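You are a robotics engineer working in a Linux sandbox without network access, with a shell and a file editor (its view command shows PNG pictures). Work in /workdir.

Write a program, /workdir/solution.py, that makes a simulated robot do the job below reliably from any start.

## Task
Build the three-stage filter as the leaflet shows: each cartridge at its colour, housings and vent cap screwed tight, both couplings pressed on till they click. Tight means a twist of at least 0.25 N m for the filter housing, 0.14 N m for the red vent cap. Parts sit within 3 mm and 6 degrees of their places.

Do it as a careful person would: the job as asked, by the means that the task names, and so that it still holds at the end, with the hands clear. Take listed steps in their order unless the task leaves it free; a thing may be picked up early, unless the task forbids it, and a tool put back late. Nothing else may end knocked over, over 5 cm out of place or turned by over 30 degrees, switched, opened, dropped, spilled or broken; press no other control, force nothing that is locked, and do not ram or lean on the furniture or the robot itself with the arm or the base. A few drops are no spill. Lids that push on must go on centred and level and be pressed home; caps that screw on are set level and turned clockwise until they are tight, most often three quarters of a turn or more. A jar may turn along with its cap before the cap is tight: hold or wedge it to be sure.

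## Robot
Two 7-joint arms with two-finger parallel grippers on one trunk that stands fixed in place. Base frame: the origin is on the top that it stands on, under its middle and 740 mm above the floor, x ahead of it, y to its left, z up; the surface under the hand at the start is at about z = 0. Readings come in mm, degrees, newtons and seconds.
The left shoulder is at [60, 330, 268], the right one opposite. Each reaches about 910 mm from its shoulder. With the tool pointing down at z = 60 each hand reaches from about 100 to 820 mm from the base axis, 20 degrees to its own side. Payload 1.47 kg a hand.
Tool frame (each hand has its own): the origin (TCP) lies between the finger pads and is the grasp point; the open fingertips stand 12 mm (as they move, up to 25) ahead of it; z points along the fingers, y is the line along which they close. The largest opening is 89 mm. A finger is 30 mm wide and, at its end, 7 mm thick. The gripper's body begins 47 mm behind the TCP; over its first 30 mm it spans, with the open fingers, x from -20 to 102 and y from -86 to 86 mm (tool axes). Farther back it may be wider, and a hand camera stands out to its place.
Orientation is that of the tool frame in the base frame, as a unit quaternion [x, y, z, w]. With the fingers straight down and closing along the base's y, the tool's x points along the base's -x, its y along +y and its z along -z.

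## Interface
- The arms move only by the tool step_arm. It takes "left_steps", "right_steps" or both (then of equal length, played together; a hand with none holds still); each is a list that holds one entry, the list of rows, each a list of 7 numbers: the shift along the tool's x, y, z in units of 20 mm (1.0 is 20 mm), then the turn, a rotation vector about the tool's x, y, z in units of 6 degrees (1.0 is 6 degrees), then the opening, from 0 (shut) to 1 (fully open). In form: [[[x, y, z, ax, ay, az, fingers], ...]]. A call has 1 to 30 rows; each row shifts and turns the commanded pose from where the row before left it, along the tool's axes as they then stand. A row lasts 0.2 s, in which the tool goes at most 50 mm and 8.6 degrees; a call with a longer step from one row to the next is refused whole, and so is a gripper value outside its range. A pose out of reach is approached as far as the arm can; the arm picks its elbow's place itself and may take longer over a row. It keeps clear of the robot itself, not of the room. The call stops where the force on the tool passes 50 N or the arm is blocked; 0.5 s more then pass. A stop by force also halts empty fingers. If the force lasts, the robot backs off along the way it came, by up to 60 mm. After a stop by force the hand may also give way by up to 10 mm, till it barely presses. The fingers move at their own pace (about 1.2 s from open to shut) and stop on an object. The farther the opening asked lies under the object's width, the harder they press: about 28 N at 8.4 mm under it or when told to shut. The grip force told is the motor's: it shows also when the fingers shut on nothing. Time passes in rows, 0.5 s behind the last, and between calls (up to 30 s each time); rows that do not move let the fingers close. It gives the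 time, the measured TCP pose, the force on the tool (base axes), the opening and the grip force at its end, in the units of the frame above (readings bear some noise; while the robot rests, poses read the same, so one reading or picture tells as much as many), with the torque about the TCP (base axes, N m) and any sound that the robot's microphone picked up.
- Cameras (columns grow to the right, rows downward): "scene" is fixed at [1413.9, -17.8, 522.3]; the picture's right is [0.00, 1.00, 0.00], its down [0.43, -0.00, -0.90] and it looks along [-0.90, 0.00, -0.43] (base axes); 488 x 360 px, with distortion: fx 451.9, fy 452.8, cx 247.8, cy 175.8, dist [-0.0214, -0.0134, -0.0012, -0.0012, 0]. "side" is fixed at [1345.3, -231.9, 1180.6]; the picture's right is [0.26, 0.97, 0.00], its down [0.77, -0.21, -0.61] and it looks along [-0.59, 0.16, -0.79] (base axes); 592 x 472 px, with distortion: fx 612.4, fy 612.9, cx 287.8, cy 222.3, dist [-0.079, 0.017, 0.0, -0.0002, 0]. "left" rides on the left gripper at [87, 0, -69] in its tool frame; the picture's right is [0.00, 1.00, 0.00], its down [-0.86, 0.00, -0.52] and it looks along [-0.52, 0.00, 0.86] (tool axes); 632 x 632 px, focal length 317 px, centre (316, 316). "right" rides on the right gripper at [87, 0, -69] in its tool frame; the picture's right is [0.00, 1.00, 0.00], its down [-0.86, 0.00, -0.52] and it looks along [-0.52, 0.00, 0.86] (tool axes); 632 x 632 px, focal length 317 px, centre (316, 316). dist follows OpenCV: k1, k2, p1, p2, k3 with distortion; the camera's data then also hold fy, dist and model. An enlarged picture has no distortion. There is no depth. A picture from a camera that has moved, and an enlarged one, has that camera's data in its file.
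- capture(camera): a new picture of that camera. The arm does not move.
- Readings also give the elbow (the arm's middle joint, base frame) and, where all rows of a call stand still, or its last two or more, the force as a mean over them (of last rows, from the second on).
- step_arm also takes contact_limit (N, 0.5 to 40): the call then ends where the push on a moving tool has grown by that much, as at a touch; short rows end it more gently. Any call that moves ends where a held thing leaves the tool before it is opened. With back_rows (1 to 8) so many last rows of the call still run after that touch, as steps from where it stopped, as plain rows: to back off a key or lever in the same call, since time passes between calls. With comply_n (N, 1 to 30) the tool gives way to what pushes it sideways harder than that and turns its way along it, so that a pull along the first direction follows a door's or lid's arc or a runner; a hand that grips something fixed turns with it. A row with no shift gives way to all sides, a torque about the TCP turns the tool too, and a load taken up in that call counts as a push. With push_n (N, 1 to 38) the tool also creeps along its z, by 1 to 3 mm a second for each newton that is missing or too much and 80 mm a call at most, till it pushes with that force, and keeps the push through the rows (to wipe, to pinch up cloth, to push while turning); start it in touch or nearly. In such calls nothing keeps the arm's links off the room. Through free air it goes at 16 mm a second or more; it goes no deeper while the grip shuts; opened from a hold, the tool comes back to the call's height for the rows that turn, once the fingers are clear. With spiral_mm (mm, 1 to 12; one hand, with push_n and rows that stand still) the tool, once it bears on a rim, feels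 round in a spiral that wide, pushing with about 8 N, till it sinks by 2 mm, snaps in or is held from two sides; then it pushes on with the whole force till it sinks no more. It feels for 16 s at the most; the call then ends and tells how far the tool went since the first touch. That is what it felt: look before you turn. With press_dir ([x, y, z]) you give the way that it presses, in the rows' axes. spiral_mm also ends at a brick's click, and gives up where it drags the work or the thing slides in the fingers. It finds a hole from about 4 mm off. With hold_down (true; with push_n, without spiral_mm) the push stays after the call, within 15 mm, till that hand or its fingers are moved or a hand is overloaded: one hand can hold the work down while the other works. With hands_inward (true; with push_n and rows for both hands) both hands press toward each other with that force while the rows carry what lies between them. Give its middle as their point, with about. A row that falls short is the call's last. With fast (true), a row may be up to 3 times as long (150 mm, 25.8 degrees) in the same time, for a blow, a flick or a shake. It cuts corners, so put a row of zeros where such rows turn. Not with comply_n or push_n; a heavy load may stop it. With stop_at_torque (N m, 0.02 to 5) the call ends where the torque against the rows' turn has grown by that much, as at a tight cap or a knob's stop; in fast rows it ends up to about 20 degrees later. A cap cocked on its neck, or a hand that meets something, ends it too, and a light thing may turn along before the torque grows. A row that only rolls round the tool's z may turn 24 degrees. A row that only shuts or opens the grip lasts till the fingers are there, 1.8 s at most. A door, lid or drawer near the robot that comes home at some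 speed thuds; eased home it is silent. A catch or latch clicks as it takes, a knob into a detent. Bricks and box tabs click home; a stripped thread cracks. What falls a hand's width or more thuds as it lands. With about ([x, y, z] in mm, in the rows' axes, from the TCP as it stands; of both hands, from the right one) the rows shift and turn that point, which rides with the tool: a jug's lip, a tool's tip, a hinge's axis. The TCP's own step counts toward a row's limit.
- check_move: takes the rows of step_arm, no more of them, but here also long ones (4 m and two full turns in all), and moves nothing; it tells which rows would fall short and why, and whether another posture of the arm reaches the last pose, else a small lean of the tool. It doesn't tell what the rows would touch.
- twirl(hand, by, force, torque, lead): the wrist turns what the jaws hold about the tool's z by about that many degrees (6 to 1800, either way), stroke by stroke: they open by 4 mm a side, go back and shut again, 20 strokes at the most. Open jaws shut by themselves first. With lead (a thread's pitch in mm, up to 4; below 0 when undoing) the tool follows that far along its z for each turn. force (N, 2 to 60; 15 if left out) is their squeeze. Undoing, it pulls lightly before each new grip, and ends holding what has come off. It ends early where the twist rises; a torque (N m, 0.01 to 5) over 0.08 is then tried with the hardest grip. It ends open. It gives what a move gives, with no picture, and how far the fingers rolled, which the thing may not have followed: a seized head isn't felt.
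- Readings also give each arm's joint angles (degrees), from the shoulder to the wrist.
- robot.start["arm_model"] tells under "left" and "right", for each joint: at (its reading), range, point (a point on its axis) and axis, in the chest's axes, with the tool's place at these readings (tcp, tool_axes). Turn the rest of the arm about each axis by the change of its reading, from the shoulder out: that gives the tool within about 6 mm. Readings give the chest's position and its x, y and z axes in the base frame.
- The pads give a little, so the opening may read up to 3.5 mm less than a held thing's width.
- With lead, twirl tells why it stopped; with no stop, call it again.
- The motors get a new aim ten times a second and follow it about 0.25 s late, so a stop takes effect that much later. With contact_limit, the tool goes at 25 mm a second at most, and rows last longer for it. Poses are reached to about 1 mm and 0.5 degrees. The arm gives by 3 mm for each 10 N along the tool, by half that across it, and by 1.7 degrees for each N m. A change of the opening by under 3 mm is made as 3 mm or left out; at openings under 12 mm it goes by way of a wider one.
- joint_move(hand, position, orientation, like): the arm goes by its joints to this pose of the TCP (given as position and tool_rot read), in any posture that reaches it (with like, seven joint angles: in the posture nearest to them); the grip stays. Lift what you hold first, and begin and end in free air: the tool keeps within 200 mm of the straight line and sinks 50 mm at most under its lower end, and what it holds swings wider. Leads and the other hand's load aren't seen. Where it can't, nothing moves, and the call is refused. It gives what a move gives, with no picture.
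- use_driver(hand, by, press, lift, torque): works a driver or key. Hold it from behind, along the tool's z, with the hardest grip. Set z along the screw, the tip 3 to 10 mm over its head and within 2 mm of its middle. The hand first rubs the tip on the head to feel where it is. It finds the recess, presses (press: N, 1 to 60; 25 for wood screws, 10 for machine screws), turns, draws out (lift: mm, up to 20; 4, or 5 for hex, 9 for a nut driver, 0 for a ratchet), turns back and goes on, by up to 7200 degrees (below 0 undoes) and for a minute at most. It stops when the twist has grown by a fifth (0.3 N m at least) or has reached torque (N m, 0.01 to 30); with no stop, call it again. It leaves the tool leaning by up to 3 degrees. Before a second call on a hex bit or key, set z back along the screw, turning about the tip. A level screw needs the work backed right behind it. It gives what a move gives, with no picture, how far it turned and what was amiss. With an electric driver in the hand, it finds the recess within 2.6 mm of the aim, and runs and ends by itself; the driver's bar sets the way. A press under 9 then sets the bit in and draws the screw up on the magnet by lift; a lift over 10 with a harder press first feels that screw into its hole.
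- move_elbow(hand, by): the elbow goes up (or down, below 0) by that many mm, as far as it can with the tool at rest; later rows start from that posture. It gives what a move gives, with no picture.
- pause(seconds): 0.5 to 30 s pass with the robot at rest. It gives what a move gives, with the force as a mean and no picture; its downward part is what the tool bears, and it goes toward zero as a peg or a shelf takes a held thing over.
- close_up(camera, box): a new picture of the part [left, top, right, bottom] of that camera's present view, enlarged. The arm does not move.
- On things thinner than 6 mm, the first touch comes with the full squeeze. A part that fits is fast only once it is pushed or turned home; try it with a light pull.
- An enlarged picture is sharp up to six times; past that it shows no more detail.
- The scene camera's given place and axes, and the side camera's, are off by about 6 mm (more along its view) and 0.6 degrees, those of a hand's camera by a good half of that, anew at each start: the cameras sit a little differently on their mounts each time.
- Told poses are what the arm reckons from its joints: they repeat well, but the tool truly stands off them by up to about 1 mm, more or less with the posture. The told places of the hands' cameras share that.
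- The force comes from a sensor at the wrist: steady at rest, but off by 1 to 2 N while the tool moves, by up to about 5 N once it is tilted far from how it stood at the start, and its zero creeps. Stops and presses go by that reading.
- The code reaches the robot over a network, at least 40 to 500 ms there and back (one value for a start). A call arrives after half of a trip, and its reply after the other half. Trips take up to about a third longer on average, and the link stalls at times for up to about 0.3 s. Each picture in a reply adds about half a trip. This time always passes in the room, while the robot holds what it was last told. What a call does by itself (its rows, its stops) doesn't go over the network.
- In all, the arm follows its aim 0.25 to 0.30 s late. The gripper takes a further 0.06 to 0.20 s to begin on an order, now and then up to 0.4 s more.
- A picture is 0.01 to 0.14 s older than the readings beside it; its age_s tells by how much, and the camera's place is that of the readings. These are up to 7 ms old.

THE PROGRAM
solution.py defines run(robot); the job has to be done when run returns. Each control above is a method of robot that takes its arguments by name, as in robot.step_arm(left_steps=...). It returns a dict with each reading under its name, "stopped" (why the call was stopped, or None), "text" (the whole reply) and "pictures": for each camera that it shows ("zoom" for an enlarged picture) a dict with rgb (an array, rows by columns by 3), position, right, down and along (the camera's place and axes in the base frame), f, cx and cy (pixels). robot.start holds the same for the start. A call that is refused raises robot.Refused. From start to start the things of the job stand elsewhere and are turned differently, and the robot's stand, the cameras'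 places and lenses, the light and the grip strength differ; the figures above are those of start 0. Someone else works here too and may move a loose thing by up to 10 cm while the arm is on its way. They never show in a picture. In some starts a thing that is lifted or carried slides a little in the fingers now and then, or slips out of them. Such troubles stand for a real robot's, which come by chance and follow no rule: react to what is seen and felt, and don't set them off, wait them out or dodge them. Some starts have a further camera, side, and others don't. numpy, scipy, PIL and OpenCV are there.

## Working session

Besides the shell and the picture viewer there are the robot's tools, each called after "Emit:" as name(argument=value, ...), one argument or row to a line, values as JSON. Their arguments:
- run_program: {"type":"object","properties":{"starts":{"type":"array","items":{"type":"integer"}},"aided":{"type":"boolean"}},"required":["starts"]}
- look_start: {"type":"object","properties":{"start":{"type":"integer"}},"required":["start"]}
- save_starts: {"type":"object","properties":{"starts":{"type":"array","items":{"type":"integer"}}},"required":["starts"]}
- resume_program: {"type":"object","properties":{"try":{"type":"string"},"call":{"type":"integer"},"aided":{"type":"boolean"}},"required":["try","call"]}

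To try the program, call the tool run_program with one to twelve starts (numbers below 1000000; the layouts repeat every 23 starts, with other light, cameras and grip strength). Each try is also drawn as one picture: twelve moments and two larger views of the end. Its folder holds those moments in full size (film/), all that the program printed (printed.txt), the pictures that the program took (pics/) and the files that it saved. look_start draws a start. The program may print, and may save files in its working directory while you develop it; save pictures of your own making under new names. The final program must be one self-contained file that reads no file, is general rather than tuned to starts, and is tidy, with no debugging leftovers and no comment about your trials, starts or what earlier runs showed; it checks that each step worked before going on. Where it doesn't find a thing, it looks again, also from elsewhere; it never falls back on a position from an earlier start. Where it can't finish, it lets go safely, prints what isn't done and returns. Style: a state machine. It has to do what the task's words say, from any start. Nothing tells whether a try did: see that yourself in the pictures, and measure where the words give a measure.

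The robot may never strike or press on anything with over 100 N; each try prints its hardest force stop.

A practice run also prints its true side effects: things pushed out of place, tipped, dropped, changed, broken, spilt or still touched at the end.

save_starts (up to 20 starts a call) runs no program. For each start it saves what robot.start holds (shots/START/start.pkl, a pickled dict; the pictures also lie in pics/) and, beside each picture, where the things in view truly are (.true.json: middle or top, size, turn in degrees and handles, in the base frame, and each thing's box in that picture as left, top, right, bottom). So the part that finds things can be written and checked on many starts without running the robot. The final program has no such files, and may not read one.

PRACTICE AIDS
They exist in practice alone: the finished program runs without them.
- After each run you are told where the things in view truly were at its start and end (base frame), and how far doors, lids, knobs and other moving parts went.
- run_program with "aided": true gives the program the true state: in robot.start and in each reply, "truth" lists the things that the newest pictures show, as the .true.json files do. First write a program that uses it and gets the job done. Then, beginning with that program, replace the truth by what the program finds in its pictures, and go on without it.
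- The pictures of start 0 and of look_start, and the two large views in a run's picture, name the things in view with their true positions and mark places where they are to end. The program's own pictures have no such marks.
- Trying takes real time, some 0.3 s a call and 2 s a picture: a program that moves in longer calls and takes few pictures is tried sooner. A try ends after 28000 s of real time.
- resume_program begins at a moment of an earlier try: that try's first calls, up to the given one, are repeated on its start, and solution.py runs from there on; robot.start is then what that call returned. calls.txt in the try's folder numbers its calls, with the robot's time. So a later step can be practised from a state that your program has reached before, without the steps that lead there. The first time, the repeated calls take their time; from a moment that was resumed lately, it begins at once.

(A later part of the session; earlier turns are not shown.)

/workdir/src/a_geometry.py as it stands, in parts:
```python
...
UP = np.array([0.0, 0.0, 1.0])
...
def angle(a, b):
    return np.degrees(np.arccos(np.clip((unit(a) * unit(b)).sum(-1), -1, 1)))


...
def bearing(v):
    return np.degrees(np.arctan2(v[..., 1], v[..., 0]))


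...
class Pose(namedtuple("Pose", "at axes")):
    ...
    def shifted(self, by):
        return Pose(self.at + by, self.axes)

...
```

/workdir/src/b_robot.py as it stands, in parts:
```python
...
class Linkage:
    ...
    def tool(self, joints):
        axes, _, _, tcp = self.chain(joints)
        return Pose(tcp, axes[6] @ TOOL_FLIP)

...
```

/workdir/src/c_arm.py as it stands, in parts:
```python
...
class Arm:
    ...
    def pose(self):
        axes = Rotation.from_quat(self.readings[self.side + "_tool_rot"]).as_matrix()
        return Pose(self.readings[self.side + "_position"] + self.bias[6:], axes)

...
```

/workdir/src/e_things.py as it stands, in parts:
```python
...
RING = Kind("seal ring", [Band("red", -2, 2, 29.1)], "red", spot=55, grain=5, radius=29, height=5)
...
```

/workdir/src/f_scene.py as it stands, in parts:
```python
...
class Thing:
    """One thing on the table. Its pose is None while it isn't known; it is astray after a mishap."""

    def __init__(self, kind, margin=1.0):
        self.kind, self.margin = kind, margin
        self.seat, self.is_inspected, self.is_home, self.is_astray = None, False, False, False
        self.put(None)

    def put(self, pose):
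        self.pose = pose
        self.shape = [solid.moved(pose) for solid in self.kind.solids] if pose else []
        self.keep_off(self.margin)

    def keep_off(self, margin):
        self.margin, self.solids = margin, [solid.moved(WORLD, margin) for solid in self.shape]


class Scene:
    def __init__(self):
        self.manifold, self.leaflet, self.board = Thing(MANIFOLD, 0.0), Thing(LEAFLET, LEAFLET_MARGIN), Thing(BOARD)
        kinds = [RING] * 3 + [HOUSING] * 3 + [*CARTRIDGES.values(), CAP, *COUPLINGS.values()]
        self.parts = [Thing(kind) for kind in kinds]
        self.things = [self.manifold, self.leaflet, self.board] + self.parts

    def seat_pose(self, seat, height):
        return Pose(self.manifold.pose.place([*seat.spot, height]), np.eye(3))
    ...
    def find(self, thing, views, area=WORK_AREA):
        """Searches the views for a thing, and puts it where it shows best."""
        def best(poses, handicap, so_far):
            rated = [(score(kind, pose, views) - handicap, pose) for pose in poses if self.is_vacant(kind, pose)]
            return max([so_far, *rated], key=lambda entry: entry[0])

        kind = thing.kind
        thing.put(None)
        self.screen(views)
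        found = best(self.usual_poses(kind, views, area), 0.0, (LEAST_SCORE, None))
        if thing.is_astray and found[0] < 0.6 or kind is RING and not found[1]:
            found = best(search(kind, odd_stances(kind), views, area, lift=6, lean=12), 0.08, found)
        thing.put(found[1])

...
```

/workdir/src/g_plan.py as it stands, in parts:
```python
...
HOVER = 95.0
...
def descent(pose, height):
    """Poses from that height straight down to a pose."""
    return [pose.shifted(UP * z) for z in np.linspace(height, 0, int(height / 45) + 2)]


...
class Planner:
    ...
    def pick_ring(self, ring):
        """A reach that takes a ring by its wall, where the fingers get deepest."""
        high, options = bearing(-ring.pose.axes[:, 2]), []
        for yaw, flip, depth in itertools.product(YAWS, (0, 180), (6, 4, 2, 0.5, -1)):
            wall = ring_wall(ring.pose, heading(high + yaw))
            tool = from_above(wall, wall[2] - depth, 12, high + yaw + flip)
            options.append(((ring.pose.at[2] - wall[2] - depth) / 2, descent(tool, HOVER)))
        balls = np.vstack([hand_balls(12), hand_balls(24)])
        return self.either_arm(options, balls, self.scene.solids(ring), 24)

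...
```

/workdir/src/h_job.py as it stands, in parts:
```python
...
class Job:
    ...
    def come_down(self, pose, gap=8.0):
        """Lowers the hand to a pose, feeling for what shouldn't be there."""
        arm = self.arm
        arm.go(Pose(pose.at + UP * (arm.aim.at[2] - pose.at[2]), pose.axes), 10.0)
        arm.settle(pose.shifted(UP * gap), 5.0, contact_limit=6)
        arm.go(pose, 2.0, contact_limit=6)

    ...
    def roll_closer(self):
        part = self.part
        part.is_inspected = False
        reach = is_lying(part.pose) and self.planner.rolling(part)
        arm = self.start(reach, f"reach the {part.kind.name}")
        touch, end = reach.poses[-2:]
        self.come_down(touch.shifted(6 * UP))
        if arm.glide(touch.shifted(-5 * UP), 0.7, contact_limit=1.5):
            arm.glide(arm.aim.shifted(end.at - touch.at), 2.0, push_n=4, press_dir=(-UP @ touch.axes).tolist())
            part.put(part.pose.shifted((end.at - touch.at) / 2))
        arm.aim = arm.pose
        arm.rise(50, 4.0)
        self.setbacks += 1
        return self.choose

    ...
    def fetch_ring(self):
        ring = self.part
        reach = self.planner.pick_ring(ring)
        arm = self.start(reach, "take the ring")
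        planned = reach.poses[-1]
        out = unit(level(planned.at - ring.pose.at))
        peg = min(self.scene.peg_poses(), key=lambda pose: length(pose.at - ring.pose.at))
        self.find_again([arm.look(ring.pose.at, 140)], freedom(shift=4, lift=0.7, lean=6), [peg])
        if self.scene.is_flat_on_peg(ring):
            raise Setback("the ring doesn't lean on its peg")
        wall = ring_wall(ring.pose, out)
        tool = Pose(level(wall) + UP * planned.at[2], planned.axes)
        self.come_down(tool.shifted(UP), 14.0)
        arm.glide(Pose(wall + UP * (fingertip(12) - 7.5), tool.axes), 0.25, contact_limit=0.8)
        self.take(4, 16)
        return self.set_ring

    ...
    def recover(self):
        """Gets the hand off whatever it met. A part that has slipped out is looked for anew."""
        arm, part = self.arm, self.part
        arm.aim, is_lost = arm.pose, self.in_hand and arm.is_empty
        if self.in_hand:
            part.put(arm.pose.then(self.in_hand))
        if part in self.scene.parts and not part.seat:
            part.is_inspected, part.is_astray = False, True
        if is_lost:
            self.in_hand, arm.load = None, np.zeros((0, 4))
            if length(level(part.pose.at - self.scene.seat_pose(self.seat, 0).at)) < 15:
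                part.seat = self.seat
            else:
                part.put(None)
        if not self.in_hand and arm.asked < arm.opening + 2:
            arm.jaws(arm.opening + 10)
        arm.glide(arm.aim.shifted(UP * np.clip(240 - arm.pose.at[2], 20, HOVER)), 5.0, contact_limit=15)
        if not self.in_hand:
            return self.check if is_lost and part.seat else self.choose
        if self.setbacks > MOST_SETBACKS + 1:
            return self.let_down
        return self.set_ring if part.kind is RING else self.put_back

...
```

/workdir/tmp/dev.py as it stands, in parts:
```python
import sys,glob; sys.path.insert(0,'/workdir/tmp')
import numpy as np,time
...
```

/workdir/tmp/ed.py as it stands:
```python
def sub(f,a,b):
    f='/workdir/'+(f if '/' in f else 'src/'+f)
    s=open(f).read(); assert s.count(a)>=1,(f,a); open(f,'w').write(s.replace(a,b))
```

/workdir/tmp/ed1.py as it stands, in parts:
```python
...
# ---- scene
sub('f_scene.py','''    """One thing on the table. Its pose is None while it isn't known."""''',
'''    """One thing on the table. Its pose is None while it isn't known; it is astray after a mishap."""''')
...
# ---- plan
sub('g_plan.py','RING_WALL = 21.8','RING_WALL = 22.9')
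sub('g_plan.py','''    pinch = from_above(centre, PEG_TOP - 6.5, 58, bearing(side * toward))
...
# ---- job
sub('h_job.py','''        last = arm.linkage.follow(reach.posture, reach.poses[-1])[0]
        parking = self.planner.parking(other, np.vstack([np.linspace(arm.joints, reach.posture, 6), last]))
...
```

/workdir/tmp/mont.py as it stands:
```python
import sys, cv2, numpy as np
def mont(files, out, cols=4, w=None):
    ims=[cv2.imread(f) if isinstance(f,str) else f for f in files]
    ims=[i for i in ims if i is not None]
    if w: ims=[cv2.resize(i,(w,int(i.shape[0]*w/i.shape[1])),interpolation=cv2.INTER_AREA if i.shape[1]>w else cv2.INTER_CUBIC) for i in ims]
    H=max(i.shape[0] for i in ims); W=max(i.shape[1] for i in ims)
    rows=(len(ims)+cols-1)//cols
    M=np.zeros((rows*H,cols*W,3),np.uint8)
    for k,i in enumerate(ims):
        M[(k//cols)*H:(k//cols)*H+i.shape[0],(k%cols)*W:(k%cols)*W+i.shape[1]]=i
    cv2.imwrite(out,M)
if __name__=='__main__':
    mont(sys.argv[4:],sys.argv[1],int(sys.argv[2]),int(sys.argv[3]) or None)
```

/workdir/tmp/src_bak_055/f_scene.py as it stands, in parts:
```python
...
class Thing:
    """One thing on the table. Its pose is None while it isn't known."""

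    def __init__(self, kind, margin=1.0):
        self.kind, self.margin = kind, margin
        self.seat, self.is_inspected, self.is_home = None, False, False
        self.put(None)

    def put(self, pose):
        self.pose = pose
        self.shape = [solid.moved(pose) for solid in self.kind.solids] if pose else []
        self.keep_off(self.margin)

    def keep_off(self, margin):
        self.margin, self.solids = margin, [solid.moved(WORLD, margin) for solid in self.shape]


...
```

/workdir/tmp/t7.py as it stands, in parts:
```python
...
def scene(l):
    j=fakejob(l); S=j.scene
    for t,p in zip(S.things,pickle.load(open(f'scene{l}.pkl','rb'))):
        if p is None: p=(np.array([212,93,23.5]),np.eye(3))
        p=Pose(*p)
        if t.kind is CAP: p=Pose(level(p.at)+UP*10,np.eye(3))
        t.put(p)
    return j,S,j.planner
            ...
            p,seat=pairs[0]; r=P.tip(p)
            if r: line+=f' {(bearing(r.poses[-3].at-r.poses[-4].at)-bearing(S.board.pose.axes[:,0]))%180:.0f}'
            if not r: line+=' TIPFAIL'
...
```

```bash
cd /workdir && cat > tmp/ed2.py <<'E'
import sys; sys.path.insert(0,'/workdir/tmp')
from ed import sub
sub('f_scene.py','''    """One thing on the table. Its pose is None while it isn't known; it is astray after a mishap."""''',
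'''    """One thing on the table. Its pose is None while it isn't known."""''')
sub('f_scene.py','''        self.seat, self.is_inspected, self.is_home, self.is_astray = None, False, False, False
''','''        self.seat, self.is_inspected, self.is_home = None, False, False
''')
sub('f_scene.py','''        self.things = [self.manifold, self.leaflet, self.board] + self.parts
''','''        self.things = [self.manifold, self.leaflet, self.board] + self.parts
        self.stray_kinds = {RING}
''')
sub('f_scene.py','''        if thing.is_astray and found[0] < 0.6 or kind is RING and not found[1]:''','''        if kind in self.stray_kinds and found[0] < 0.5:''')
sub('h_job.py','''            part.is_inspected, part.is_astray = False, True
''','''            part.is_inspected = False
            self.scene.stray_kinds.add(part.kind)
''')
sub('g_plan.py','''        high, options = bearing(-ring.pose.axes[:, 2]), []
''','''        high, slope, options = bearing(-ring.pose.axes[:, 2]), angle(ring.pose.axes[:, 2], UP), []
''')
sub('g_plan.py','''            options.append(((ring.pose.at[2] - wall[2] - depth) / 2, descent(tool, HOVER)))''',
'''            options.append((min(yaw, 360 - yaw) * slope / 150 - depth / 2, descent(tool, HOVER)))''')
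sub('h_job.py','self.come_down(tool.shifted(UP), 14.0)','self.come_down(tool, 14.0)')
E
python3 tmp/ed2.py && tmp/build.sh tmp/z_debug.py && cd tmp && sed -i 's/r.poses\[-3\].at-r.poses\[-4\].at/r.poses[-2].at-r.poses[-3].at/g; s/m=P.mounting_ring(r.arm,p,seat,Hold(p.pose.inverse().then(r.poses\[-1\]),12,0)); line+=. r.+r.arm.side\[0\]/m=P.mounting_ring(r.arm,p,seat,leaning_out(p.pose.inverse().then(r.poses[-1]))); line+=f" r{r.arm.side[0]} {angle(level(p.pose.at-r.poses[-1].at),tw):.0f} z{r.poses[-1].at[2]-fingertip(12):.0f}"/' t7.py && cat dev.py | head -20 && (python3 t7.py 0 1 2 3 4 5 6 7 8 9 10 11 > a.txt 2>&1 & python3 t7.py 12 13 14 15 16 17 18 19 20 21 22 > b.txt 2>&1; wait; cat a.txt b.txt)
```

```text
import sys,glob; sys.path.insert(0,'/workdir/tmp')
import numpy as np,time
np.set_printoptions(precision=1,suppress=True,linewidth=170)
exec(compile(''.join(open(f).read() for f in sorted(glob.glob('/workdir/src/*.py'))),'SRC','exec'))
import data
from mont import mont
def tool_of(p):
    A=np.array([p['right'],p['down'],p['along']]).T; C=np.array([[0,1,0],[-.8555,0,-.5177],[-.5177,0,.8555]]).T; R=A@C.T
    return Pose(np.array(p['position'])-R@LENS,R)
def views_of(D):
    M={'left':np.zeros(9),'right':np.zeros(9)}; V=[]
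    for d in D:
        v=View(d[1],M[d[0]],hand_solids(tool_of(d[1]),89)+MAST); v.rgb=d[1]['rgb']; V.append(v)
    return V,M
def overlay(v,items,k=1,im=None):
    im=cv2.resize(np.ascontiguousarray(v.rgb[...,::-1]),None,fx=k,fy=k,interpolation=cv2.INTER_CUBIC) if im is None else im
    for figs,pose in items:
        for f in figs:
            _,px,n,sc,ex,seen=trace(f,pose.at[None],pose.axes[None],v,16)
            for p in px[0][seen[0]]: cv2.circle(im,tuple((((p+.5)*k-.5)*16).astype(int)),16,(0,255,255),-1,cv2.LINE_AA,4)
0: ven r15 180 rr 0 z26 180 rl 0 z26 180 rl 0 z26 whi l0 bla l0 ora l0 hou r90 hou r75 hou l105Sl blu r50 gre r50 16
1: ven r15 180 rr 0 z26 180 rr 0 z26 0 rr 0 z26 whi l0 bla l0 ora l0 hou l45 hou r75 hou r150Sl blu l50 gre r50 14
2: ven l0 0 rl 0 z26 0 rl 0 z26 0 rl 0 z26 whi l45 bla l0 ora l15 hou l60 hou l90 hou r90 blu l90Sl gre l35 19
3: ven r15 0 rr 0 z26 0 rr 0 z26 0 rr 0 z26 whi l0 bla l0 ora l0 hou r45 hou r120Sl houFAIL blu l50 gre r50 20
4: ven r30 180 rr 0 z26 180 rr 0 z26 180 rr 0 z26 whi l0 bla l0 ora l0 hou r45 hou r90 hou l105Sl blu l50 gre r90Sl 16
5: ven r0 0 rr 0 z26 180 rr 0 z26 180 rr 0 z26 whi l0 bla l0 ora l0 hou r75 hou r60 hou r60 blu l70 gre r50 15
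6: ven r15 0 rr 0 z26 0 rr 0 z26 0 rr 0 z26 whi l0 bla l0 ora l0 hou r90 hou r45 hou l45 blu l50 gre r90Sl 16
7: ven r15 105 rr 0 z26 180 rr 0 z26 0 rr 0 z26 whi l0 bla l0 ora l0 hou r45 hou l45 hou l75 blu l50 gre r20 13
8: ven r0 PULLl 45 -50 [183, 153, 168] 180 rl 0 z26 0 rl 0 z26 0 rl 0 z26 whi r0 bla l30 ora l30 hou r60 hou r45 hou r45 gre r50 blu r110Sl 17
9: ven r0 0 rl 0 z26 0 rr 0 z26 0 rr 0 z26 whi l0 bla l0 ora l0 hou r75 hou r45 hou l45 blu r50 gre l50 13
10: ven r15 0 rr 0 z26 180 rr 0 z26 180 rr 0 z26 whi l0 bla r0 ora l0 hou r90 hou r75 hou r120Sl blu r70 gre r50 15
11: ven r30 0 rr 0 z26 180 rr 0 z26 180 rr 0 z26 whi l0 bla l0 ora l0 hou r90 hou r45 houFAIL blu l50 gre l0 20
12: ven r0 180 rr 0 z26 180 rr 0 z26 180 rr 0 z26 whi l0 bla l0 ora l15 hou r45 hou l45 hou r90 blu l50 gre l20 12
13: ven r0 180 rr 0 z26 180 rr 0 z26 180 rr 0 z26 whi l0 bla l0 ora l0 hou r45 hou r45 hou r90 blu r70 gre r90Sl 18
14: ven r15 105 rl 0 z26 180 rl 0 z26 0 rl 0 z26 whi l0 bla l0 ora l30 hou r90 hou r45 hou r45 blu l90Sl gre r90Sl 20
15: ven r0 PULLl -45 -48 [153, 156, 199] 0 rr 0 z26 0 rr 0 z26 0 rr 0 z26 whi l0 bla l0 ora l0 hou l0 hou r90 hou r75Sl blu l50 gre l0 13
16: ven r0 0 rr 0 z26 0 rr 0 z26 180 rr 0 z26 whi l0 bla l0 ora l0 hou r45 hou r75 hou r60 blu r70 gre r0 10
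17: ven l0 180 rl 0 z26 180 rl 0 z26 0 rl 0 z26 whi l30 bla l0 ora l0 hou l75 hou l60 hou l90 blu r50 gre l35 12
18: ven l0 0 rr 0 z26 180 rr 0 z26 180 rr 0 z26 whi l0 bla l0 ora l0 hou l90 hou l60 hou r120Sl blu l50 gre l110Sl 19
19: ven r0 180 rr 0 z26 180 rl 0 z26 180 rl 0 z26 whi r0 bla l0 ora l0 hou r45 hou r45 hou r45 blu r70 gre l90Sl 14
20: ven r15 180 rl 0 z26 180 rr 0 z26 180 rr 0 z26 whi l0 bla l0 ora l0 hou l45 hou r0 hou r120Sl blu r90Sl gre r90Sl 22
21: ven r15 180 rr 0 z26 180 rr 0 z26 180 rr 0 z26 whi l45 bla r0 ora l0 hou r45 hou r45 hou r90 blu l50 gre r50 11
22: ven r15 180 rr 0 z26 180 rr 0 z26 180 rr 0 z26 whi l60 bla l0 ora l0 hou r45 hou r45 hou r45 blu l50 gre r70 12
```

Emit:
run_program(
  starts=[55,56,58,59,62,63],
  aided=true,
)

```text
start 55: the program ran to its end; ended at 1772 s after 870 calls; force stops 0; side effects: none; picture: runs/056_start55/film.png
truly, at the start (base frame, mm): red seal ring middle [399.0, -119.0, 21.0], turned 13.0 degrees; white sediment cartridge middle [103.0, -101.0, 42.0], turned 112.0 degrees; red seal ring middle [482.0, -99.0, 21.0], turned 13.0 degrees; black carbon cartridge middle [353.0, -242.0, 42.0], turned 36.0 degrees; red seal ring middle [564.0, -79.0, 21.0], turned 13.0 degrees; orange ceramic cartridge middle [287.0, -30.0, 42.0], turned 61.0 degrees; filter housing middle [839.0, 30.0, 29.0], turned 3.0 degrees; filter housing middle [741.0, -214.0, 29.0], turned -99.0 degrees; filter housing middle [705.0, -67.0, 29.0], turned -176.0 degrees; blue hose coupling middle [173.0, 131.0, 13.0], turned -71.0 degrees; green hose coupling middle [77.0, 175.0, 13.0], turned -81.0 degrees; red vent cap middle [549.0, -222.0, 10.0], turned -109.0 degrees; filter leaflet middle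 [536.0, 271.0, 133.0], turned 7.0 degrees; seal board middle [482.0, -99.0, 11.0], turned 13.0 degrees
truly, at the end (base frame, mm): red seal ring middle [540.0, 40.0, 37.0], turned -45.0 degrees; white sediment cartridge middle [361.0, 40.0, 93.0], turned 82.0 degrees; red seal ring middle [450.0, 40.0, 36.0], turned -72.0 degrees; black carbon cartridge middle [450.0, 40.0, 93.0], turned 38.0 degrees; red seal ring middle [360.0, 40.0, 37.0], turned -34.0 degrees; orange ceramic cartridge middle [540.0, 40.0, 93.0], turned 61.0 degrees; filter housing middle [540.0, 40.0, 96.0], turned 65.0 degrees; filter housing middle [450.0, 40.0, 96.0], turned -89.0 degrees; filter housing middle [360.0, 40.0, 96.0], turned -120.0 degrees; blue hose coupling middle [250.0, 28.0, 63.0], turned -89.0 degrees; green hose coupling middle [650.0, 28.0, 63.0], turned 75.0 degrees; red vent cap middle [607.0, 60.0, 56.0], turned -168.0 degrees
fetch: the fingers didn't get the vent cap

start 56: the program ran to its end; ended at 2301 s after 1016 calls; force stops 0; side effects: none; picture: runs/056_start56/film.png
truly, at the start (base frame, mm): red seal ring middle [395.0, -112.0, 21.0], turned -7.0 degrees; white sediment cartridge middle [233.0, -183.0, 42.0], turned -157.0 degrees; red seal ring middle [479.0, -122.0, 21.0], turned -7.0 degrees; black carbon cartridge middle [494.0, -232.0, 42.0], turned 50.0 degrees; red seal ring middle [564.0, -133.0, 21.0], turned -7.0 degrees; orange ceramic cartridge middle [327.0, -236.0, 42.0], turned 108.0 degrees; filter housing middle [792.0, -5.0, 29.0], turned 56.0 degrees; filter housing middle [808.0, -102.0, 29.0], turned -49.0 degrees; filter housing middle [755.0, -217.0, 29.0], turned -137.0 degrees; blue hose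 coupling middle [282.0, -101.0, 13.0], turned 104.0 degrees; green hose coupling middle [243.0, 148.0, 13.0], turned -50.0 degrees; red vent cap middle [654.0, -274.0, 10.0], turned 140.0 degrees; seal board middle [479.0, -122.0, 11.0], turned -7.0 degrees; filter leaflet middle [559.0, 197.0, 133.0], turned 7.0 degrees
truly, at the end (base frame, mm): red seal ring middle [590.0, -10.0, 37.0], turned -100.0 degrees; white sediment cartridge middle [410.0, -10.0, 93.0], turned -158.0 degrees; red seal ring middle [500.0, -10.0, 37.0], turned -89.0 degrees; black carbon cartridge middle [500.0, -11.0, 93.0], turned 50.0 degrees; red seal ring middle [411.0, -10.0, 37.0], turned -99.0 degrees; orange ceramic cartridge middle [590.0, -10.0, 93.0], turned 108.0 degrees; filter housing middle [590.0, -10.0, 96.0], turned 114.0 degrees; filter housing middle [500.0, -10.0, 96.0], turned -116.0 degrees; filter housing middle [410.0, -10.0, 96.0], turned -103.0 degrees; blue hose coupling middle [300.0, -22.0, 63.0], turned 150.0 degrees; green hose coupling middle [700.0, -22.0, 63.0], turned -106.0 degrees; red vent cap middle [657.0, 10.0, 56.0], turned 84.0 degrees
press_coupling: the right hand was stopped: out of reach
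press_coupling: the right hand was stopped: stopped in row 1 (right hand): the arm was blocked; the commanded pose is now the measured one
press_coupling: the right hand was stopped: stopped in row 1 (right hand): the arm was blocked; the commanded pose is now the measured one
press_coupling: the right hand was stopped: stopped in row 1 (right hand): the arm was blocked; the commanded pose is now the measured one
press_coupling: the right hand was stopped: stopped in row 1 (right hand): the arm was blocked; the commanded pose is now the measured one
not done: the green coupling at (200.0, -12.0) on the manifold

start 58: the program ran to its end; ended at 1539 s after 750 calls; force stops 0; side effects: none; picture: runs/056_start58/film.png
truly, at the start (base frame, mm): red seal ring middle [279.0, -101.0, 21.0], turned 13.0 degrees; white sediment cartridge middle [121.0, -150.0, 42.0], turned -27.0 degrees; red seal ring middle [362.0, -81.0, 21.0], turned 13.0 degrees; black carbon cartridge middle [348.0, -211.0, 42.0], turned 144.0 degrees; red seal ring middle [445.0, -62.0, 21.0], turned 13.0 degrees; orange ceramic cartridge middle [171.0, -262.0, 42.0], turned 29.0 degrees; filter housing middle [792.0, 49.0, 29.0], turned -141.0 degrees; filter housing middle [841.0, -89.0, 29.0], turned -61.0 degrees; filter housing middle [725.0, -127.0, 29.0], turned -88.0 degrees; blue hose coupling middle [192.0, 93.0, 13.0], turned 10.0 degrees; green hose coupling middle [203.0, 154.0, 24.0], turned -33.0 degrees; red vent cap middle [527.0, -218.0, 10.0], turned -47.0 degrees; seal board middle [362.0, -81.0, 11.0], turned 13.0 degrees; filter leaflet middle [574.0, 305.0, 133.0], turned 7.0 degrees
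truly, at the end (base frame, mm): red seal ring middle [540.0, 40.0, 37.0], turned 88.0 degrees; white sediment cartridge middle [359.0, 40.0, 93.0], turned -59.0 degrees; red seal ring middle [450.0, 40.0, 37.0], turned -78.0 degrees; black carbon cartridge middle [449.0, 40.0, 93.0], turned 142.0 degrees; red seal ring middle [360.0, 40.0, 37.0], turned -78.0 degrees; orange ceramic cartridge middle [540.0, 40.0, 93.0], turned -151.0 degrees; filter housing middle [360.0, 40.0, 96.0], turned 162.0 degrees; filter housing middle [540.0, 40.0, 96.0], turned -130.0 degrees; filter housing middle [450.0, 40.0, 96.0], turned -60.0 degrees; blue hose coupling middle [250.0, 28.0, 63.0], turned -138.0 degrees; green hose coupling middle [650.0, 28.0, 63.0], turned 175.0 degrees; red vent cap middle [607.0, 60.0, 56.0], turned -57.0 degrees

start 59: the program ran to its end; ended at 1957 s after 811 calls; force stops 0; side effects: none; picture: runs/056_start59/film.png
truly, at the start (base frame, mm): red seal ring middle [361.0, -121.0, 21.0], turned 4.0 degrees; white sediment cartridge middle [74.0, -113.0, 42.0], turned 24.0 degrees; red seal ring middle [446.0, -115.0, 21.0], turned 4.0 degrees; black carbon cartridge middle [278.0, -71.0, 42.0], turned -79.0 degrees; red seal ring middle [530.0, -110.0, 21.0], turned 4.0 degrees; orange ceramic cartridge middle [179.0, -166.0, 42.0], turned -56.0 degrees; filter housing middle [782.0, 118.0, 29.0], turned -101.0 degrees; filter housing middle [792.0, -141.0, 29.0], turned 75.0 degrees; filter housing middle [682.0, -203.0, 29.0], turned 109.0 degrees; blue hose coupling middle [146.0, 35.0, 13.0], turned 131.0 degrees; green hose coupling middle [204.0, 83.0, 13.0], turned -102.0 degrees; red vent cap middle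 [501.0, -215.0, 10.0], turned -101.0 degrees; filter leaflet middle [428.0, 252.0, 133.0], turned 1.0 degrees; seal board middle [446.0, -115.0, 11.0], turned 4.0 degrees
truly, at the end (base frame, mm): red seal ring middle [540.0, 40.0, 37.0], turned 125.0 degrees; white sediment cartridge middle [359.0, 40.0, 93.0], turned -51.0 degrees; red seal ring middle [361.0, 40.0, 37.0], turned -58.0 degrees; black carbon cartridge middle [450.0, 40.0, 93.0], turned -79.0 degrees; red seal ring middle [449.0, 40.0, 37.0], turned -81.0 degrees; orange ceramic cartridge middle [540.0, 40.0, 93.0], turned -119.0 degrees; filter housing middle [450.0, 40.0, 96.0], turned -50.0 degrees; filter housing middle [540.0, 40.0, 96.0], turned -69.0 degrees; filter housing middle [360.0, 40.0, 96.0], turned -35.0 degrees; blue hose coupling middle [250.0, 28.0, 63.0], turned 150.0 degrees; green hose coupling middle [650.0, 28.0, 63.0], turned -60.0 degrees; red vent cap middle [607.0, 60.0, 56.0], turned -123.0 degrees

start 62: the program ran to its end; ended at 1842 s after 794 calls; force stops 0; side effects: none; picture: runs/056_start62/film.png
truly, at the start (base frame, mm): red seal ring middle [373.0, -139.0, 21.0], turned -31.0 degrees; white sediment cartridge middle [108.0, -127.0, 42.0], turned -14.0 degrees; red seal ring middle [446.0, -183.0, 21.0], turned -31.0 degrees; black carbon cartridge middle [263.0, -228.0, 42.0], turned -112.0 degrees; red seal ring middle [519.0, -228.0, 21.0], turned -31.0 degrees; orange ceramic cartridge middle [207.0, -42.0, 42.0], turned 132.0 degrees; filter housing middle [804.0, -49.0, 29.0], turned -173.0 degrees; filter housing middle [803.0, -217.0, 29.0], turned 117.0 degrees; filter housing middle [640.0, -238.0, 29.0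], turned 113.0 degrees; blue hose coupling middle [185.0, 189.0, 13.0], turned -11.0 degrees; green hose coupling middle [212.0, 93.0, 24.0], turned -16.0 degrees; red vent cap middle [626.0, -133.0, 10.0], turned 16.0 degrees; filter leaflet middle [559.0, 188.0, 133.0], turned 14.0 degrees; seal board middle [446.0, -183.0, 11.0], turned -31.0 degrees
truly, at the end (base frame, mm): red seal ring middle [539.0, -10.0, 37.0], turned -134.0 degrees; white sediment cartridge middle [360.0, -10.0, 93.0], turned -46.0 degrees; red seal ring middle [450.0, -10.0, 37.0], turned -134.0 degrees; black carbon cartridge middle [450.0, -10.0, 93.0], turned -112.0 degrees; red seal ring middle [360.0, -11.0, 37.0], turned 31.0 degrees; orange ceramic cartridge middle [541.0, -10.0, 93.0], turned 41.0 degrees; filter housing middle [450.0, -10.0, 96.0], turned -73.0 degrees; filter housing middle [540.0, -10.0, 96.0], turned -82.0 degrees; filter housing middle [360.0, -10.0, 96.0], turned -32.0 degrees; blue hose coupling middle [250.0, -22.0, 63.0], turned 136.0 degrees; green hose coupling middle [650.0, -22.0, 63.0], turned -106.0 degrees; red vent cap middle [607.0, 10.0, 56.0], turned -28.0 degrees
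fetch: the fingers didn't get the blue coupling

start 63: the program did not end by itself; ended at 139 s after 73 calls; force stops 0; side effects: none; picture: runs/056_start63/film.png
truly, at the start (base frame, mm): red seal ring middle [547.0, 160.0, 21.0], turned -160.0 degrees; white sediment cartridge middle [849.0, 127.0, 42.0], turned -164.0 degrees; red seal ring middle [467.0, 131.0, 21.0], turned -160.0 degrees; black carbon cartridge middle [687.0, 223.0, 42.0], turned -122.0 degrees; red seal ring middle [387.0, 103.0, 21.0], turned -160.0 degrees; orange ceramic cartridge middle [712.0, 102.0, 42.0], turned -45.0 degrees; filter housing middle [131.0, 4.0, 29.0], turned -161.0 degrees; filter housing middle [60.0, 175.0, 29.0], turned 87.0 degrees; filter housing middle [232.0, 148.0, 29.0], turned 104.0 degrees; blue hose coupling middle [767.0, -70.0, 13.0], turned -161.0 degrees; green hose coupling middle [828.0, -13.0, 24.0], turned -159.0 degrees; red vent cap middle [401.0, 262.0, 10.0], turned -100.0 degrees; filter leaflet middle [460.0, -192.0, 133.0], turned 160.0 degrees; seal board middle [467.0, 131.0, 11.0], turned -160.0 degrees
truly, at the end (base frame, mm): red seal ring middle [547.0, 160.0, 21.0], turned -160.0 degrees; white sediment cartridge middle [849.0, 127.0, 42.0], turned -164.0 degrees; red seal ring middle [467.0, 131.0, 21.0], turned -160.0 degrees; black carbon cartridge middle [687.0, 223.0, 42.0], turned -122.0 degrees; red seal ring middle [387.0, 103.0, 21.0], turned -160.0 degrees; orange ceramic cartridge middle [712.0, 102.0, 42.0], turned -45.0 degrees; filter housing middle [131.0, 4.0, 29.0], turned -161.0 degrees; filter housing middle [60.0, 175.0, 29.0], turned 87.0 degrees; filter housing middle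 [232.0, 148.0, 29.0], turned 104.0 degrees; blue hose coupling middle [767.0, -70.0, 13.0], turned -161.0 degrees; green hose coupling middle [828.0, -13.0, 24.0], turned -159.0 degrees; red vent cap middle [401.0, 262.0, 10.0], turned -100.0 degrees; seal board middle [467.0, 131.0, 11.0], turned -160.0 degrees
```

```bash
cd /workdir && python3 tmp/dg.py 056; ls runs/056_start63; cat runs/056_start63/printed.txt | tail -20; tail -8 runs/056_start63/log.txt | cut -c1-250; tail -3 runs/056_start63/calls.txt | cut -c1-300
```

```text
056_start55 t=1772 cpu=97 wall=1901 veR15 veR15 whL0 blL0 orL0 hoR60 hoR45 hoL135* hoL45 blL50 grL50 {'survey': 1, 'press_ring': 2, 'screw_tight': 4, 'press_coupling': 2, 'refused': 1}  END
     @80 fetch: the fingers didn't get the vent cap
     032_fetch white c sc 0.26
     048_set_on_seat housing slide 0.60>0.80 [-0.7  2.5  0.5] 0.0 err [ 0.   2.3 -0.9]
     054_set_on_seat housing slide 0.21>0.46 [-0.  0.  4.] 0.0 err [0.5 2.8 4.7]
     #725 set_on_seat F10
     #726 set_on_seat F12
     #727 set_on_seat F13
     061_set_on_seat green c sc 0.13
     #799 set_on_seat F9
     #802 set_on_seat F11
056_start56 t=2301 cpu=100 wall=2325 veR15 whL0 blR0 orL0 hoR45 hoR90 hoR120* hoL45 blR70 grR50 {'survey': 1, 'press_ring': 1, 'screw_tight': 4, 'press_coupling': 6}  END
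     @30 joints off 13
     030_check white c sc 0.14
     048_set_aside housing slide 0.36>0.48 [ 4.6 -0.   4.8] 0.0 err [ 3.3 -1.9  4.1]
     051_set_on_seat housing slide 0.68>0.81 [-0.  -1.3  0.1] 0.0
     056_set_on_seat blue co sc 0.05
     #669 set_on_seat F10
     #670 set_on_seat F12
     #746 set_on_seat F9
     #747 set_on_seat F11
     #749 set_on_seat F14
     @757 press_coupling: the right hand was stopped: out of reach
     @815 press_coupling: the right hand was stopped: stopped in row 1 (right hand): the arm 
056_start58 t=1539 cpu=88 wall=1716 veR0 whL0 blL0 orL15 hoR45 hoR45 hoR90 blL50 grL20 {'survey': 1, 'screw_tight': 4, 'press_coupling': 2}  END
     @317 joints off 19
     045_set_on_seat housing err [ 1.  -3.7  0.7]
     049_fetch blue co err [-2.3 -0.8 -0.5]
     #622 set_on_seat F10
     #623 set_on_seat F13
     051_fetch green c err [-0.7 -2.8 -0.5]
     #693 set_on_seat F11
     #694 set_on_seat F14
056_start59 t=1957 cpu=100 wall=2178 veR15 whL0 blL0 orL0 hoR45 hoR45 hoR90 blR70 grR90* grR50 {'survey': 1, 'screw_tight': 4, 'press_coupling': 2, 'refused': 1}  END
     @31 joints off 13
     @135 joints off 15
     @264 joints off 16
     @264 joints off 21
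     @317 joints off 18
     028_check white c sc 0.25
     034_set_on_seat orange  err [-0.3 -0.1  3.7]
     039_fetch housing err [ 0.2 -2.3 -0.5]
     @465 joints off 14
     046_set_on_seat housing err [-0.  -7.  -2.1] tilt 0.2 vs 21
     #551 set_on_seat F11
     3 touches housing
     051_set_on_seat blue co sc 0.14
     #634 set_on_seat F12
     #635 set_on_seat F15
     #747 set_on_seat F14
056_start62 t=1842 cpu=99 wall=1975 veR0 whL0 blL0 orL0 hoR45 hoR60 hoR45 blR70 blR50 grR0 {'survey': 1, 'press_ring': 1, 'screw_tight': 4, 'press_coupling': 2}  END
     @282 joints off 15
     @303 joints off 16
     @319 joints off 19
     @319 joints off 28
     @585 joints off 12
     @596 fetch: the fingers didn't get the blue coupling
     #650 set_on_seat F10
     #651 set_on_seat F14
     #727 set_on_seat F9
     #728 set_on_seat F11
     #730 set_on_seat F13
056_start63 t=108 cpu=29 wall=132  {'survey': 1}  CUT
     missing ['green coupling']
     @61 joints off 20
calib.pkl
calls.txt
film
film.png
log.txt
pics
printed.txt
solution.py
state_61.pkl
    #62 joint_move right [ 36. -14.   2. 100.  -6.  66. -58.] [467. -37. 480.]
    #63 joint_move right [ 20. -25.   0.  65.   0.  90.   0.] [ 363. -220.  768.]
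    #64 joint_move left [ 43.  -5.  -0.  92. -14.  84.  75.] [451.  48. 431.] OFF [-4.4 -0.1  4.   0.1  0.4 -0.3 -0.3]
    #65 joint_move left [ 45.  15.  -0. 120. -28.  77. 149.] [400. 139. 119.]
    #68 joint_move left [ 30.   9.  -5. 116.  -9.  95.  80.] [373. 226. 182.]
    #69 joint_move left [ 15.   3.  -9. 112.   9. 112.  11.] [338. 258. 263.]
    #70 joint_move left [ -5.   2.  -7. 125.  23.  90. -66.] [380. 298. 185.] OFF [ 9.7 -0.1 -9.8  0.2  0.3 -0.  -0.3]
    #71 joint_move left [ -25.    1.   -4.  139.   37.   68. -143.] [400. 386. 119.] OFF [ 19.6  -0.  -19.7  -0.    0.2   0.3  -0.3]
71 137.2 s joint_move
72 138.5 s pause
73 138.7 s close_up
```

```bash
cd /workdir && grep -n -A62 "^press_coupling call 757" runs/056_start56/log.txt | cut -c1-200 | awk 'NR<12 || NR>18' | head -75
```

```text
715:press_coupling call 757 t=1914 cpu=97 wall=1961 green coupling
716-    #758 joint_move right [25. 56. -5. 40.  9. 78. 67.] [717. -29. 194.]
717-    #759 joint_move right [25. 63.  1. 34. -1. 83. 71.] [701. -22. 140.]
718-    #760 step_arm right [701.  -22.4 140.5] F [0.4 0.4 0.5] o 38.1  
719-    #762 step_arm right [701.  -21.2 140.4] F [0.2 0.3 0.4] o 38.1  
720-    #763 step_arm right [700.7 -21.6  83.7] F [0.3 0.3 0.7] o 38.1  
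721-    #764 step_arm right [700.6 -21.5  75.2] F [0.3 0.6 0.6] o 38.1  
722-    #765 step_arm right [700.2 -22.2  75.3] F [-1.7 -1.   1.3] o 24.9  
723-    #766 step_arm right [700.2 -22.2  75.3] F [-1.4 -1.5  2.4] o 24.9  
724-    #767 step_arm right [700.1 -22.2  75.3] F [-2.5 -1.   4.7] o 24.9  
725-    #768 step_arm right [700.  -22.2  75.3] F [-0.8 -1.   5.2] o 24.9  
733-    #776 step_arm right [699.8 -22.4  75.2] F [3.7 2.5 3.3] o 24.9  
734-    #777 step_arm right [699.9 -22.4  75.2] F [1.7 1.2 3.1] o 24.9  
735-    #778 step_arm right [699.9 -22.4  75.2] F [2.8 1.7 2.1] o 24.9  
736-    #779 step_arm right [700.  -22.3  75.2] F [1.2 2.3 2.3] o 24.9  
737-    #780 step_arm right [699.8 -23.4  74.3] F [0.3 0.5 0.6] o 38.1  
738-    #781 step_arm right [700.5 -20.9  94. ] F [ 0.3  0.5 -0.2] o 38.1  
739-    #782 step_arm right [701.1 -22.   93.6] F [1.  0.5 0.2] o 38.1  
740-    #783 step_arm right [701.1 -21.3  93.9] F [0.8 0.3 0.5] o 20.7  
741-    #784 step_arm right [701.1 -21.3  93.9] F [0.2 0.1 2.3] o 20.7  
742-    #785 step_arm right [701.1 -21.3  93.9] F [-0.8 -0.3  5.4] o 20.7  
743-    #786 step_arm right [700.9 -21.3  93.9] F [ 0.1 -0.7  7. ] o 20.7  
744-    #787 step_arm right [700.9 -21.3  93.9] F [-0.6 -1.1  8.2] o 20.7  
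745-    #788 step_arm right [700.9 -21.4  93.9] F [-1.2 -0.5 10.3] o 20.7  
746-    #789 step_arm right [700.9 -21.4  93.9] F [-1.8 -0.7 11.5] o 20.7  
747-    #790 step_arm right [700.8 -21.3  93.8] F [-1.3 -1.1 13.3] o 20.7  
748-    #791 step_arm right [700.7 -21.4  93.8] F [-0.5  0.  14.3] o 20.7  
749-    #792 step_arm right [700.7 -21.4  93.6] F [-1.5 -0.5 16.6] o 20.7  
750-    #793 step_arm right [700.6 -21.4  93.4] F [-0.8 -0.8 17.2] o 20.7  
751-    #794 step_arm right [700.6 -21.5  93.1] F [-2.  -1.3 19.6] o 20.7  
752-    #795 step_arm right [700.6 -21.6  92.9] F [-2.2 -0.6 20.4] o 20.7  
753-    #796 step_arm right [700.5 -21.6  92.7] F [-1.2 -0.7 22.1] o 20.7  
754-    #797 step_arm right [700.5 -21.6  92.6] F [-1.7 -0.8 23.3] o 20.7  
755-    #798 step_arm right [700.4 -21.6  92.4] F [-0.4  0.  23.9] o 20.7  
756-    #799 step_arm right [700.4 -21.6  92.2] F [-1.7 -0.5 26.3] o 20.7  
757-    #800 step_arm right [700.5 -21.6  91.9] F [-2.3 -0.7 27.4] o 20.7  
758-    #801 step_arm right [700.3 -21.6  91.7] F [-1.7 -0.9 29.8] o 20.7  
759-    #802 step_arm right [700.5 -21.7  87.6] F [ 3.9  1.5 24.7] o 20.7  heard: snap 
760-    #803 step_arm right [700.6 -21.7  87.6] F [ 4.7  2.  18.1] o 20.7  
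761-    #804 step_arm right [700.6 -21.7  87.6] F [10.3  4.6 10.1] o 20.7  
762-    #805 step_arm right [700.7 -21.6  87.5] F [7.  3.4 6.8] o 20.7  
763-    #806 step_arm right [700.8 -21.5  87.5] F [5.2 2.3 6.1] o 20.7  
764-    #807 step_arm right [700.9 -21.5  87.5] F [3.7 2.3 4.2] o 20.7  
765-    #808 step_arm right [700.9 -21.5  87.5] F [4.7 2.7 3. ] o 20.7  
766-    #809 step_arm right [701.  -21.5  87.5] F [2.7 1.7 2.9] o 20.7  
767-    #810 step_arm right [701.  -21.5  87.5] F [3.6 2.1 1.8] o 20.7  
768-    #811 step_arm right [701.2 -21.6  87.5] F [-0.1  0.2  1.8] o 20.7  
769-    #812 step_arm right [701.3 -21.6  87.4] F [0.6 0.5 0.6] o 37.5  
770-    #813 step_arm right [700.2 -22.2 162. ] F [0.1 0.3 0.5] o 37.5  OUT
771-SETBACK the right hand was stopped: out of reach
772-recover call 813 t=1993 cpu=98 wall=2037 green coupling
773-    #814 step_arm right [699.7 -22.1 161.3] F [0.5 0.4 0.5] o 47.6  
774-    #815 step_arm right [697.9 -22.7 170.6] F [0.3 0.2 0.4] o 47.6  OUT
775-choose call 815 t=1997 cpu=98 wall=2039 
776-press_coupling call 815 t=1997 cpu=98 wall=2039 green coupling
777-    #816 joint_move right [25. 63.  1. 34. -1. 83. 86.] [701. -22. 140.]
```

```bash
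cd /workdir && grep -A32 "^fetch call 80 " runs/056_start55/log.txt | cut -c1-170 | grep -v joint_move; echo; grep -A34 "^fetch call 596 " runs/056_start62/log.txt | cut -c1-170| grep -v joint_move
```

```text
fetch call 80 t=136 cpu=31 wall=167 vent cap
    #84 step_arm right [ 548.5 -227.6  128.3] F [-0.3  0.2  0.3] o 41.0  
  002_fetch vent cap ok=True sc=0.82 at [ 548.7 -221.9   10. ] tilt 0.0 moved [-0.1  0.   0. ] 0.0 err [-0.3  0.1  0. ] ttilt 0
    #88 step_arm right [ 548.5 -227.6  128.4] F [-0.4  0.2  0.4] o 41.0  
    #89 step_arm right [ 548.7 -226.9   40.8] F [-0.2  0.3  0.3] o 41.0  
    #90 step_arm right [ 548.9 -226.6   32.8] F [-0.3  0.3  0.1] o 41.0  
    #91 step_arm right [ 548.9 -226.6   32.9] F [-0.3  0.4  0. ] o 0.0  
SETBACK the fingers didn't get the vent cap
recover call 91 t=168 cpu=44 wall=312 vent cap
    #92 step_arm right [ 548.9 -226.6   32.8] F [-0.3  0.3  0.2] o 10.1  
    #93 step_arm right [ 548.4 -226.9  128.4] F [-0.2  0.4  0.2] o 10.1  
choose call 93 t=174 cpu=44 wall=316 
inspect call 93 t=174 cpu=44 wall=316 vent cap
    #96 step_arm right [ 548.6 -345.1  118.3] F [-0.2  0.4  0.1] o 88.9  
  003_inspect vent cap ok=True sc=0.81 at [ 608.4 -248.5   10. ] tilt 0.0 moved [0.1 0.1 0. ] 0.0 err [0.4 0.5 0. ] ttilt 0
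choose call 102 t=187 cpu=45 wall=327 
  plan vent cap right slant 15 stop None 1s
fetch call 102 t=187 cpu=46 wall=328 vent cap
    #106 step_arm right [ 608.3 -253.4  128.5] F [-0.1  0.3  0.2] o 41.0  
  004_fetch vent cap ok=True sc=0.84 at [ 608.1 -248.7   10. ] tilt 0.0 moved [-0.3 -0.2  0. ] 0.0 err [0.1 0.3 0. ] ttilt 0
    #110 step_arm right [ 608.3 -253.4  128.5] F [0.  0.4 0.1] o 41.0  
    #111 step_arm right [ 607.8 -253.    41. ] F [-0.2  0.3  0.3] o 41.0  
    #112 step_arm right [ 607.8 -253.2   33.1] F [-0.2  0.3  0.2] o 41.0  

fetch call 596 t=1535 cpu=88 wall=1696 blue coupling
    #599 step_arm right [180.1 190.2 127.2] F [ 0.4  0.4 -0.5] o 41.2  
  051_fetch blue coupling ok=True sc=0.52 at [184.9 189.4  12.5] tilt 90.0 moved [-0.2  0.   0. ] 1.1 err [-0.1  0.4 -0.5] ttilt 90
    #603 step_arm right [179.1 190.6 127.2] F [ 0.7  0.4 -0.6] o 41.2  
    #604 step_arm right [179.1 190.8  41. ] F [ 0.6  0.5 -0.4] o 41.2  
    #605 step_arm right [178.9 190.3  32.6] F [ 0.4  0.4 -0.3] o 41.2  
    #606 step_arm right [179.  190.3  32.8] F [ 0.6  0.7 -0.4] o 0.0  
SETBACK the fingers didn't get the blue coupling
recover call 606 t=1554 cpu=88 wall=1709 blue coupling
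    #607 step_arm right [179.  190.3  32.7] F [ 0.7  0.5 -0.6] o 10.0  
    #608 step_arm right [179.4 190.4 128.1] F [ 0.7  0.6 -0.8] o 10.0  
choose call 608 t=1560 cpu=89 wall=1714 
inspect call 608 t=1560 cpu=89 wall=1714 blue coupling
    #621 step_arm right [181.6 189.5 177.3] F [ 0.8  0.6 -0.6] o 88.8  
  052_inspect blue coupling ok=True sc=0.50 at [ 93.1 210.8  12.5] tilt 90.0 moved [-0.1  0.1  0. ] 0.2 err [ 0.1 -0.2 -0.5] ttilt 90
choose call 623 t=1590 cpu=92 wall=1738 
  plan blue coupling right slant 50 stop None 2s
fetch call 623 t=1590 cpu=94 wall=1740 blue coupling
    #627 step_arm right [101.7 209.1 126.7] F [ 0.9  0.7 -0.7] o 40.4  
  053_fetch blue coupling ok=True sc=0.43 at [ 92.7 211.1  12.5] tilt 90.0 moved [-0.4  0.3  0. ] 2.8 err [-0.3  0.1 -0.5] ttilt 90
```

```bash
cd /workdir && sed -n 776,830p runs/056_start56/log.txt | cut -c1-150 | awk 'NR<14 || NR%4==0 || /SETB|block/'; grep -B3 -A24 "046_set_on_seat" runs/056_start59/log.txt | cut -c1-190; python3 tmp/mont.py tmp/m.png 4 380 runs/056_start59/d_045* runs/056_start59/d_046* runs/056_start55/d_054* runs/056_start56/d_048* runs/056_start56/d_030* runs/056_start55/d_032* runs/056_start56/d_056* runs/056_start58/d_045*
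```

```text
press_coupling call 815 t=1997 cpu=98 wall=2039 green coupling
    #816 joint_move right [25. 63.  1. 34. -1. 83. 86.] [701. -22. 140.]
    #817 step_arm right [700.8 -22.7 140.5] F [0.4 0.3 0.6] o 37.5  
    #819 step_arm right [701.  -21.6 140.9] F [0.3 0.4 0.5] o 37.5  
    #820 step_arm right [701.  -21.6  83.5] F [0.5 0.5 0.6] o 37.5  
    #821 step_arm right [700.6 -21.6  75.5] F [0.4 0.4 0.7] o 37.5  
    #822 step_arm right [700.1 -22.   75.8] F [-1.9 -0.8  1.4] o 24.1  
    #823 step_arm right [700.1 -21.9  75.8] F [-2.1 -1.8  3.9] o 24.1  
    #824 step_arm right [699.9 -22.   75.8] F [-2.2 -0.9  5. ] o 24.1  
    #825 step_arm right [699.9 -22.   75.8] F [-4.1 -1.8  7.5] o 24.1  
    #826 step_arm right [699.8 -22.   75.8] F [-0.6  0.1  7.1] o 24.1  
    #827 step_arm right [699.8 -22.   75.8] F [-2.  -0.5  9.6] o 24.1  
    #828 step_arm right [699.7 -22.1  75.7] F [ 0.3  0.8 10.3] o 24.1  
    #831 step_arm right [699.6 -22.1  75.7] F [3.9 2.  7.6] o 24.1  
    #835 step_arm right [699.7 -22.1  75.7] F [2.7 1.9 2.5] o 24.1  
    #839 step_arm right [699.9 -22.   75.7] F [-0.6 -0.3  1.6] o 24.1  
    #843 step_arm right [701.8 -21.3  95.3] F [2.8 0.3 2.3] o 12.0  
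    #847 step_arm right [701.7 -21.4  95.3] F [ 0.5 -0.1  9. ] o 12.0  
    #851 step_arm right [701.7 -21.5  95.2] F [-2.1 -1.3 16.7] o 12.0  
    #855 step_arm right [701.6 -21.6  95.2] F [-3.6 -1.7 23.5] o 12.0  
    #859 step_arm right [701.5 -21.6  94.6] F [-0.7  0.2 28.3] o 12.0  
    #863 step_arm right [701.4 -21.7  94.6] F [-0.3  0.  35.9] o 12.0  
    #866 step_arm right [701.3 -21.7  94.6] F [1.8 0.4 2.3] o 12.0 stopped in row 1 (right hand): the arm was blocked; the commanded pose is now the m
SETBACK the right hand was stopped: stopped in row 1 (right hand): the arm was blocked; the commanded pose is now the measured one
    #542 joint_move right [  9.  40.   7.  52.  42.  94. -79.] [625. -17. 349.]
    #543 joint_move right [  13.   33.    2.   84.   72.   88. -110.] [566.  45. 301.]
    #544 joint_move right [  17.   25.   -3.  116.  102.   82. -142.] [539.  32. 232.]
  046_set_on_seat housing sc=0.16>0.16 at [540.   40.  231.9] tilt 0.2 moved [0. 0. 0.] 0.0 err [-0.  -7.  -2.1] ttilt 21
    #548 step_arm right [538.4  30.5 222.3] F [ 0.2 -1.8  2.3] o 55.0  
    #549 step_arm right [538.2  30.7 205.9] F [ 0.2 -1.7  2.4] o 55.0  
    #550 step_arm right [538.6  30.8 196.7] F [ 0.2 -1.9  3.7] o 55.0 stopped in row 11 (right hand): the force on the tool changed by as much as was asked; the commanded pose now lies on th
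    #551 step_arm right [540.2  37.7 196.3] F [-2.  -2.6 10.3] o 54.2  
    #552 step_arm right [540.2  36.9 196.8] F [-0.2 -1.7  5.9] o 54.2  
    #553 step_arm right [540.4  37.5 196.6] F [-0.1 -1.9  4.3] o 54.2 stopped in row 4 (right hand): the force on the tool changed by as much as was asked; the commanded pose now lies on the
    #554 step_arm right [538.5  32.2 115.8] F [-0.5 -3.9  2.9] o 54.2  
    #555 step_arm right [538.8  32.4 118.7] F [ 0.3 -1.8  2.4] o 54.2  
    #556 step_arm right [538.6  32.3 117.1] F [ 0.  -1.9  3.3] o 54.2 stopped in row 5 (right hand): the force on the tool changed by as much as was asked; the commanded pose now lies on the
    #557 step_arm right [537.6  31.1 109.7] F [-0.2 -2.5  4.2] o 54.2 stopped in row 2 (right hand): it sank and bears again, or is held from two sides; the commanded pose is now the measure
    #558 step_arm right [537.5  31.1 109.7] F [-0.2 -2.4  6. ] o 54.2  
    #559 step_arm right [537.5  31.1 109.7] F [ 0.4 -1.8  4. ] o 54.2  
    #560 step_arm right [537.6  31.  109.4] F [ 0.  -1.6  3.4] o 64.7  
    #561 step_arm right [537.1  30.3 236. ] F [ 0.2 -1.6  3.3] o 64.7  
screw_tight call 561 t=1410 cpu=82 wall=1645 housing
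    #562 joint_move right [  6.   0.   2.  91.  52.  86. -73.] [518. -77. 477.] OFF [ 4.7 -0.1 -4.7  0.  -0.1 -0.   0.2]
    #563 joint_move right [  0. -25.   0.  65.   0.  90.   0.] [ 382. -330.  768.]
    #564 joint_move left [55. -4.  0. 80.  1. 79. -0.] [357. -95. 531.]
    #565 joint_move left [32. 17. -1. 94.  0. 68.  1.] [539.  40. 231.]
    #566 step_arm left [539.   40.  231.2] F [-0.3 -0.2  0.3] o 71.0  
    #568 step_arm left [539.5  40.8 231.1] F [-0.3 -0.3  0.2] o 71.0  
    #569 step_arm left [539.4  40.1 169.7] F [-0.2 -0.5  0.2] o 71.0  
    #570 step_arm left [539.5  40.2 161.6] F [-0.4 -0.5  0.3] o 71.0  
    #571 twirl left [540.1  39.4 159.3] F [-0.4 -0.5  0.2] o 70.6  ['fingers rolled: 360.0', 'strokes: 3'] j7 -166.4 
```

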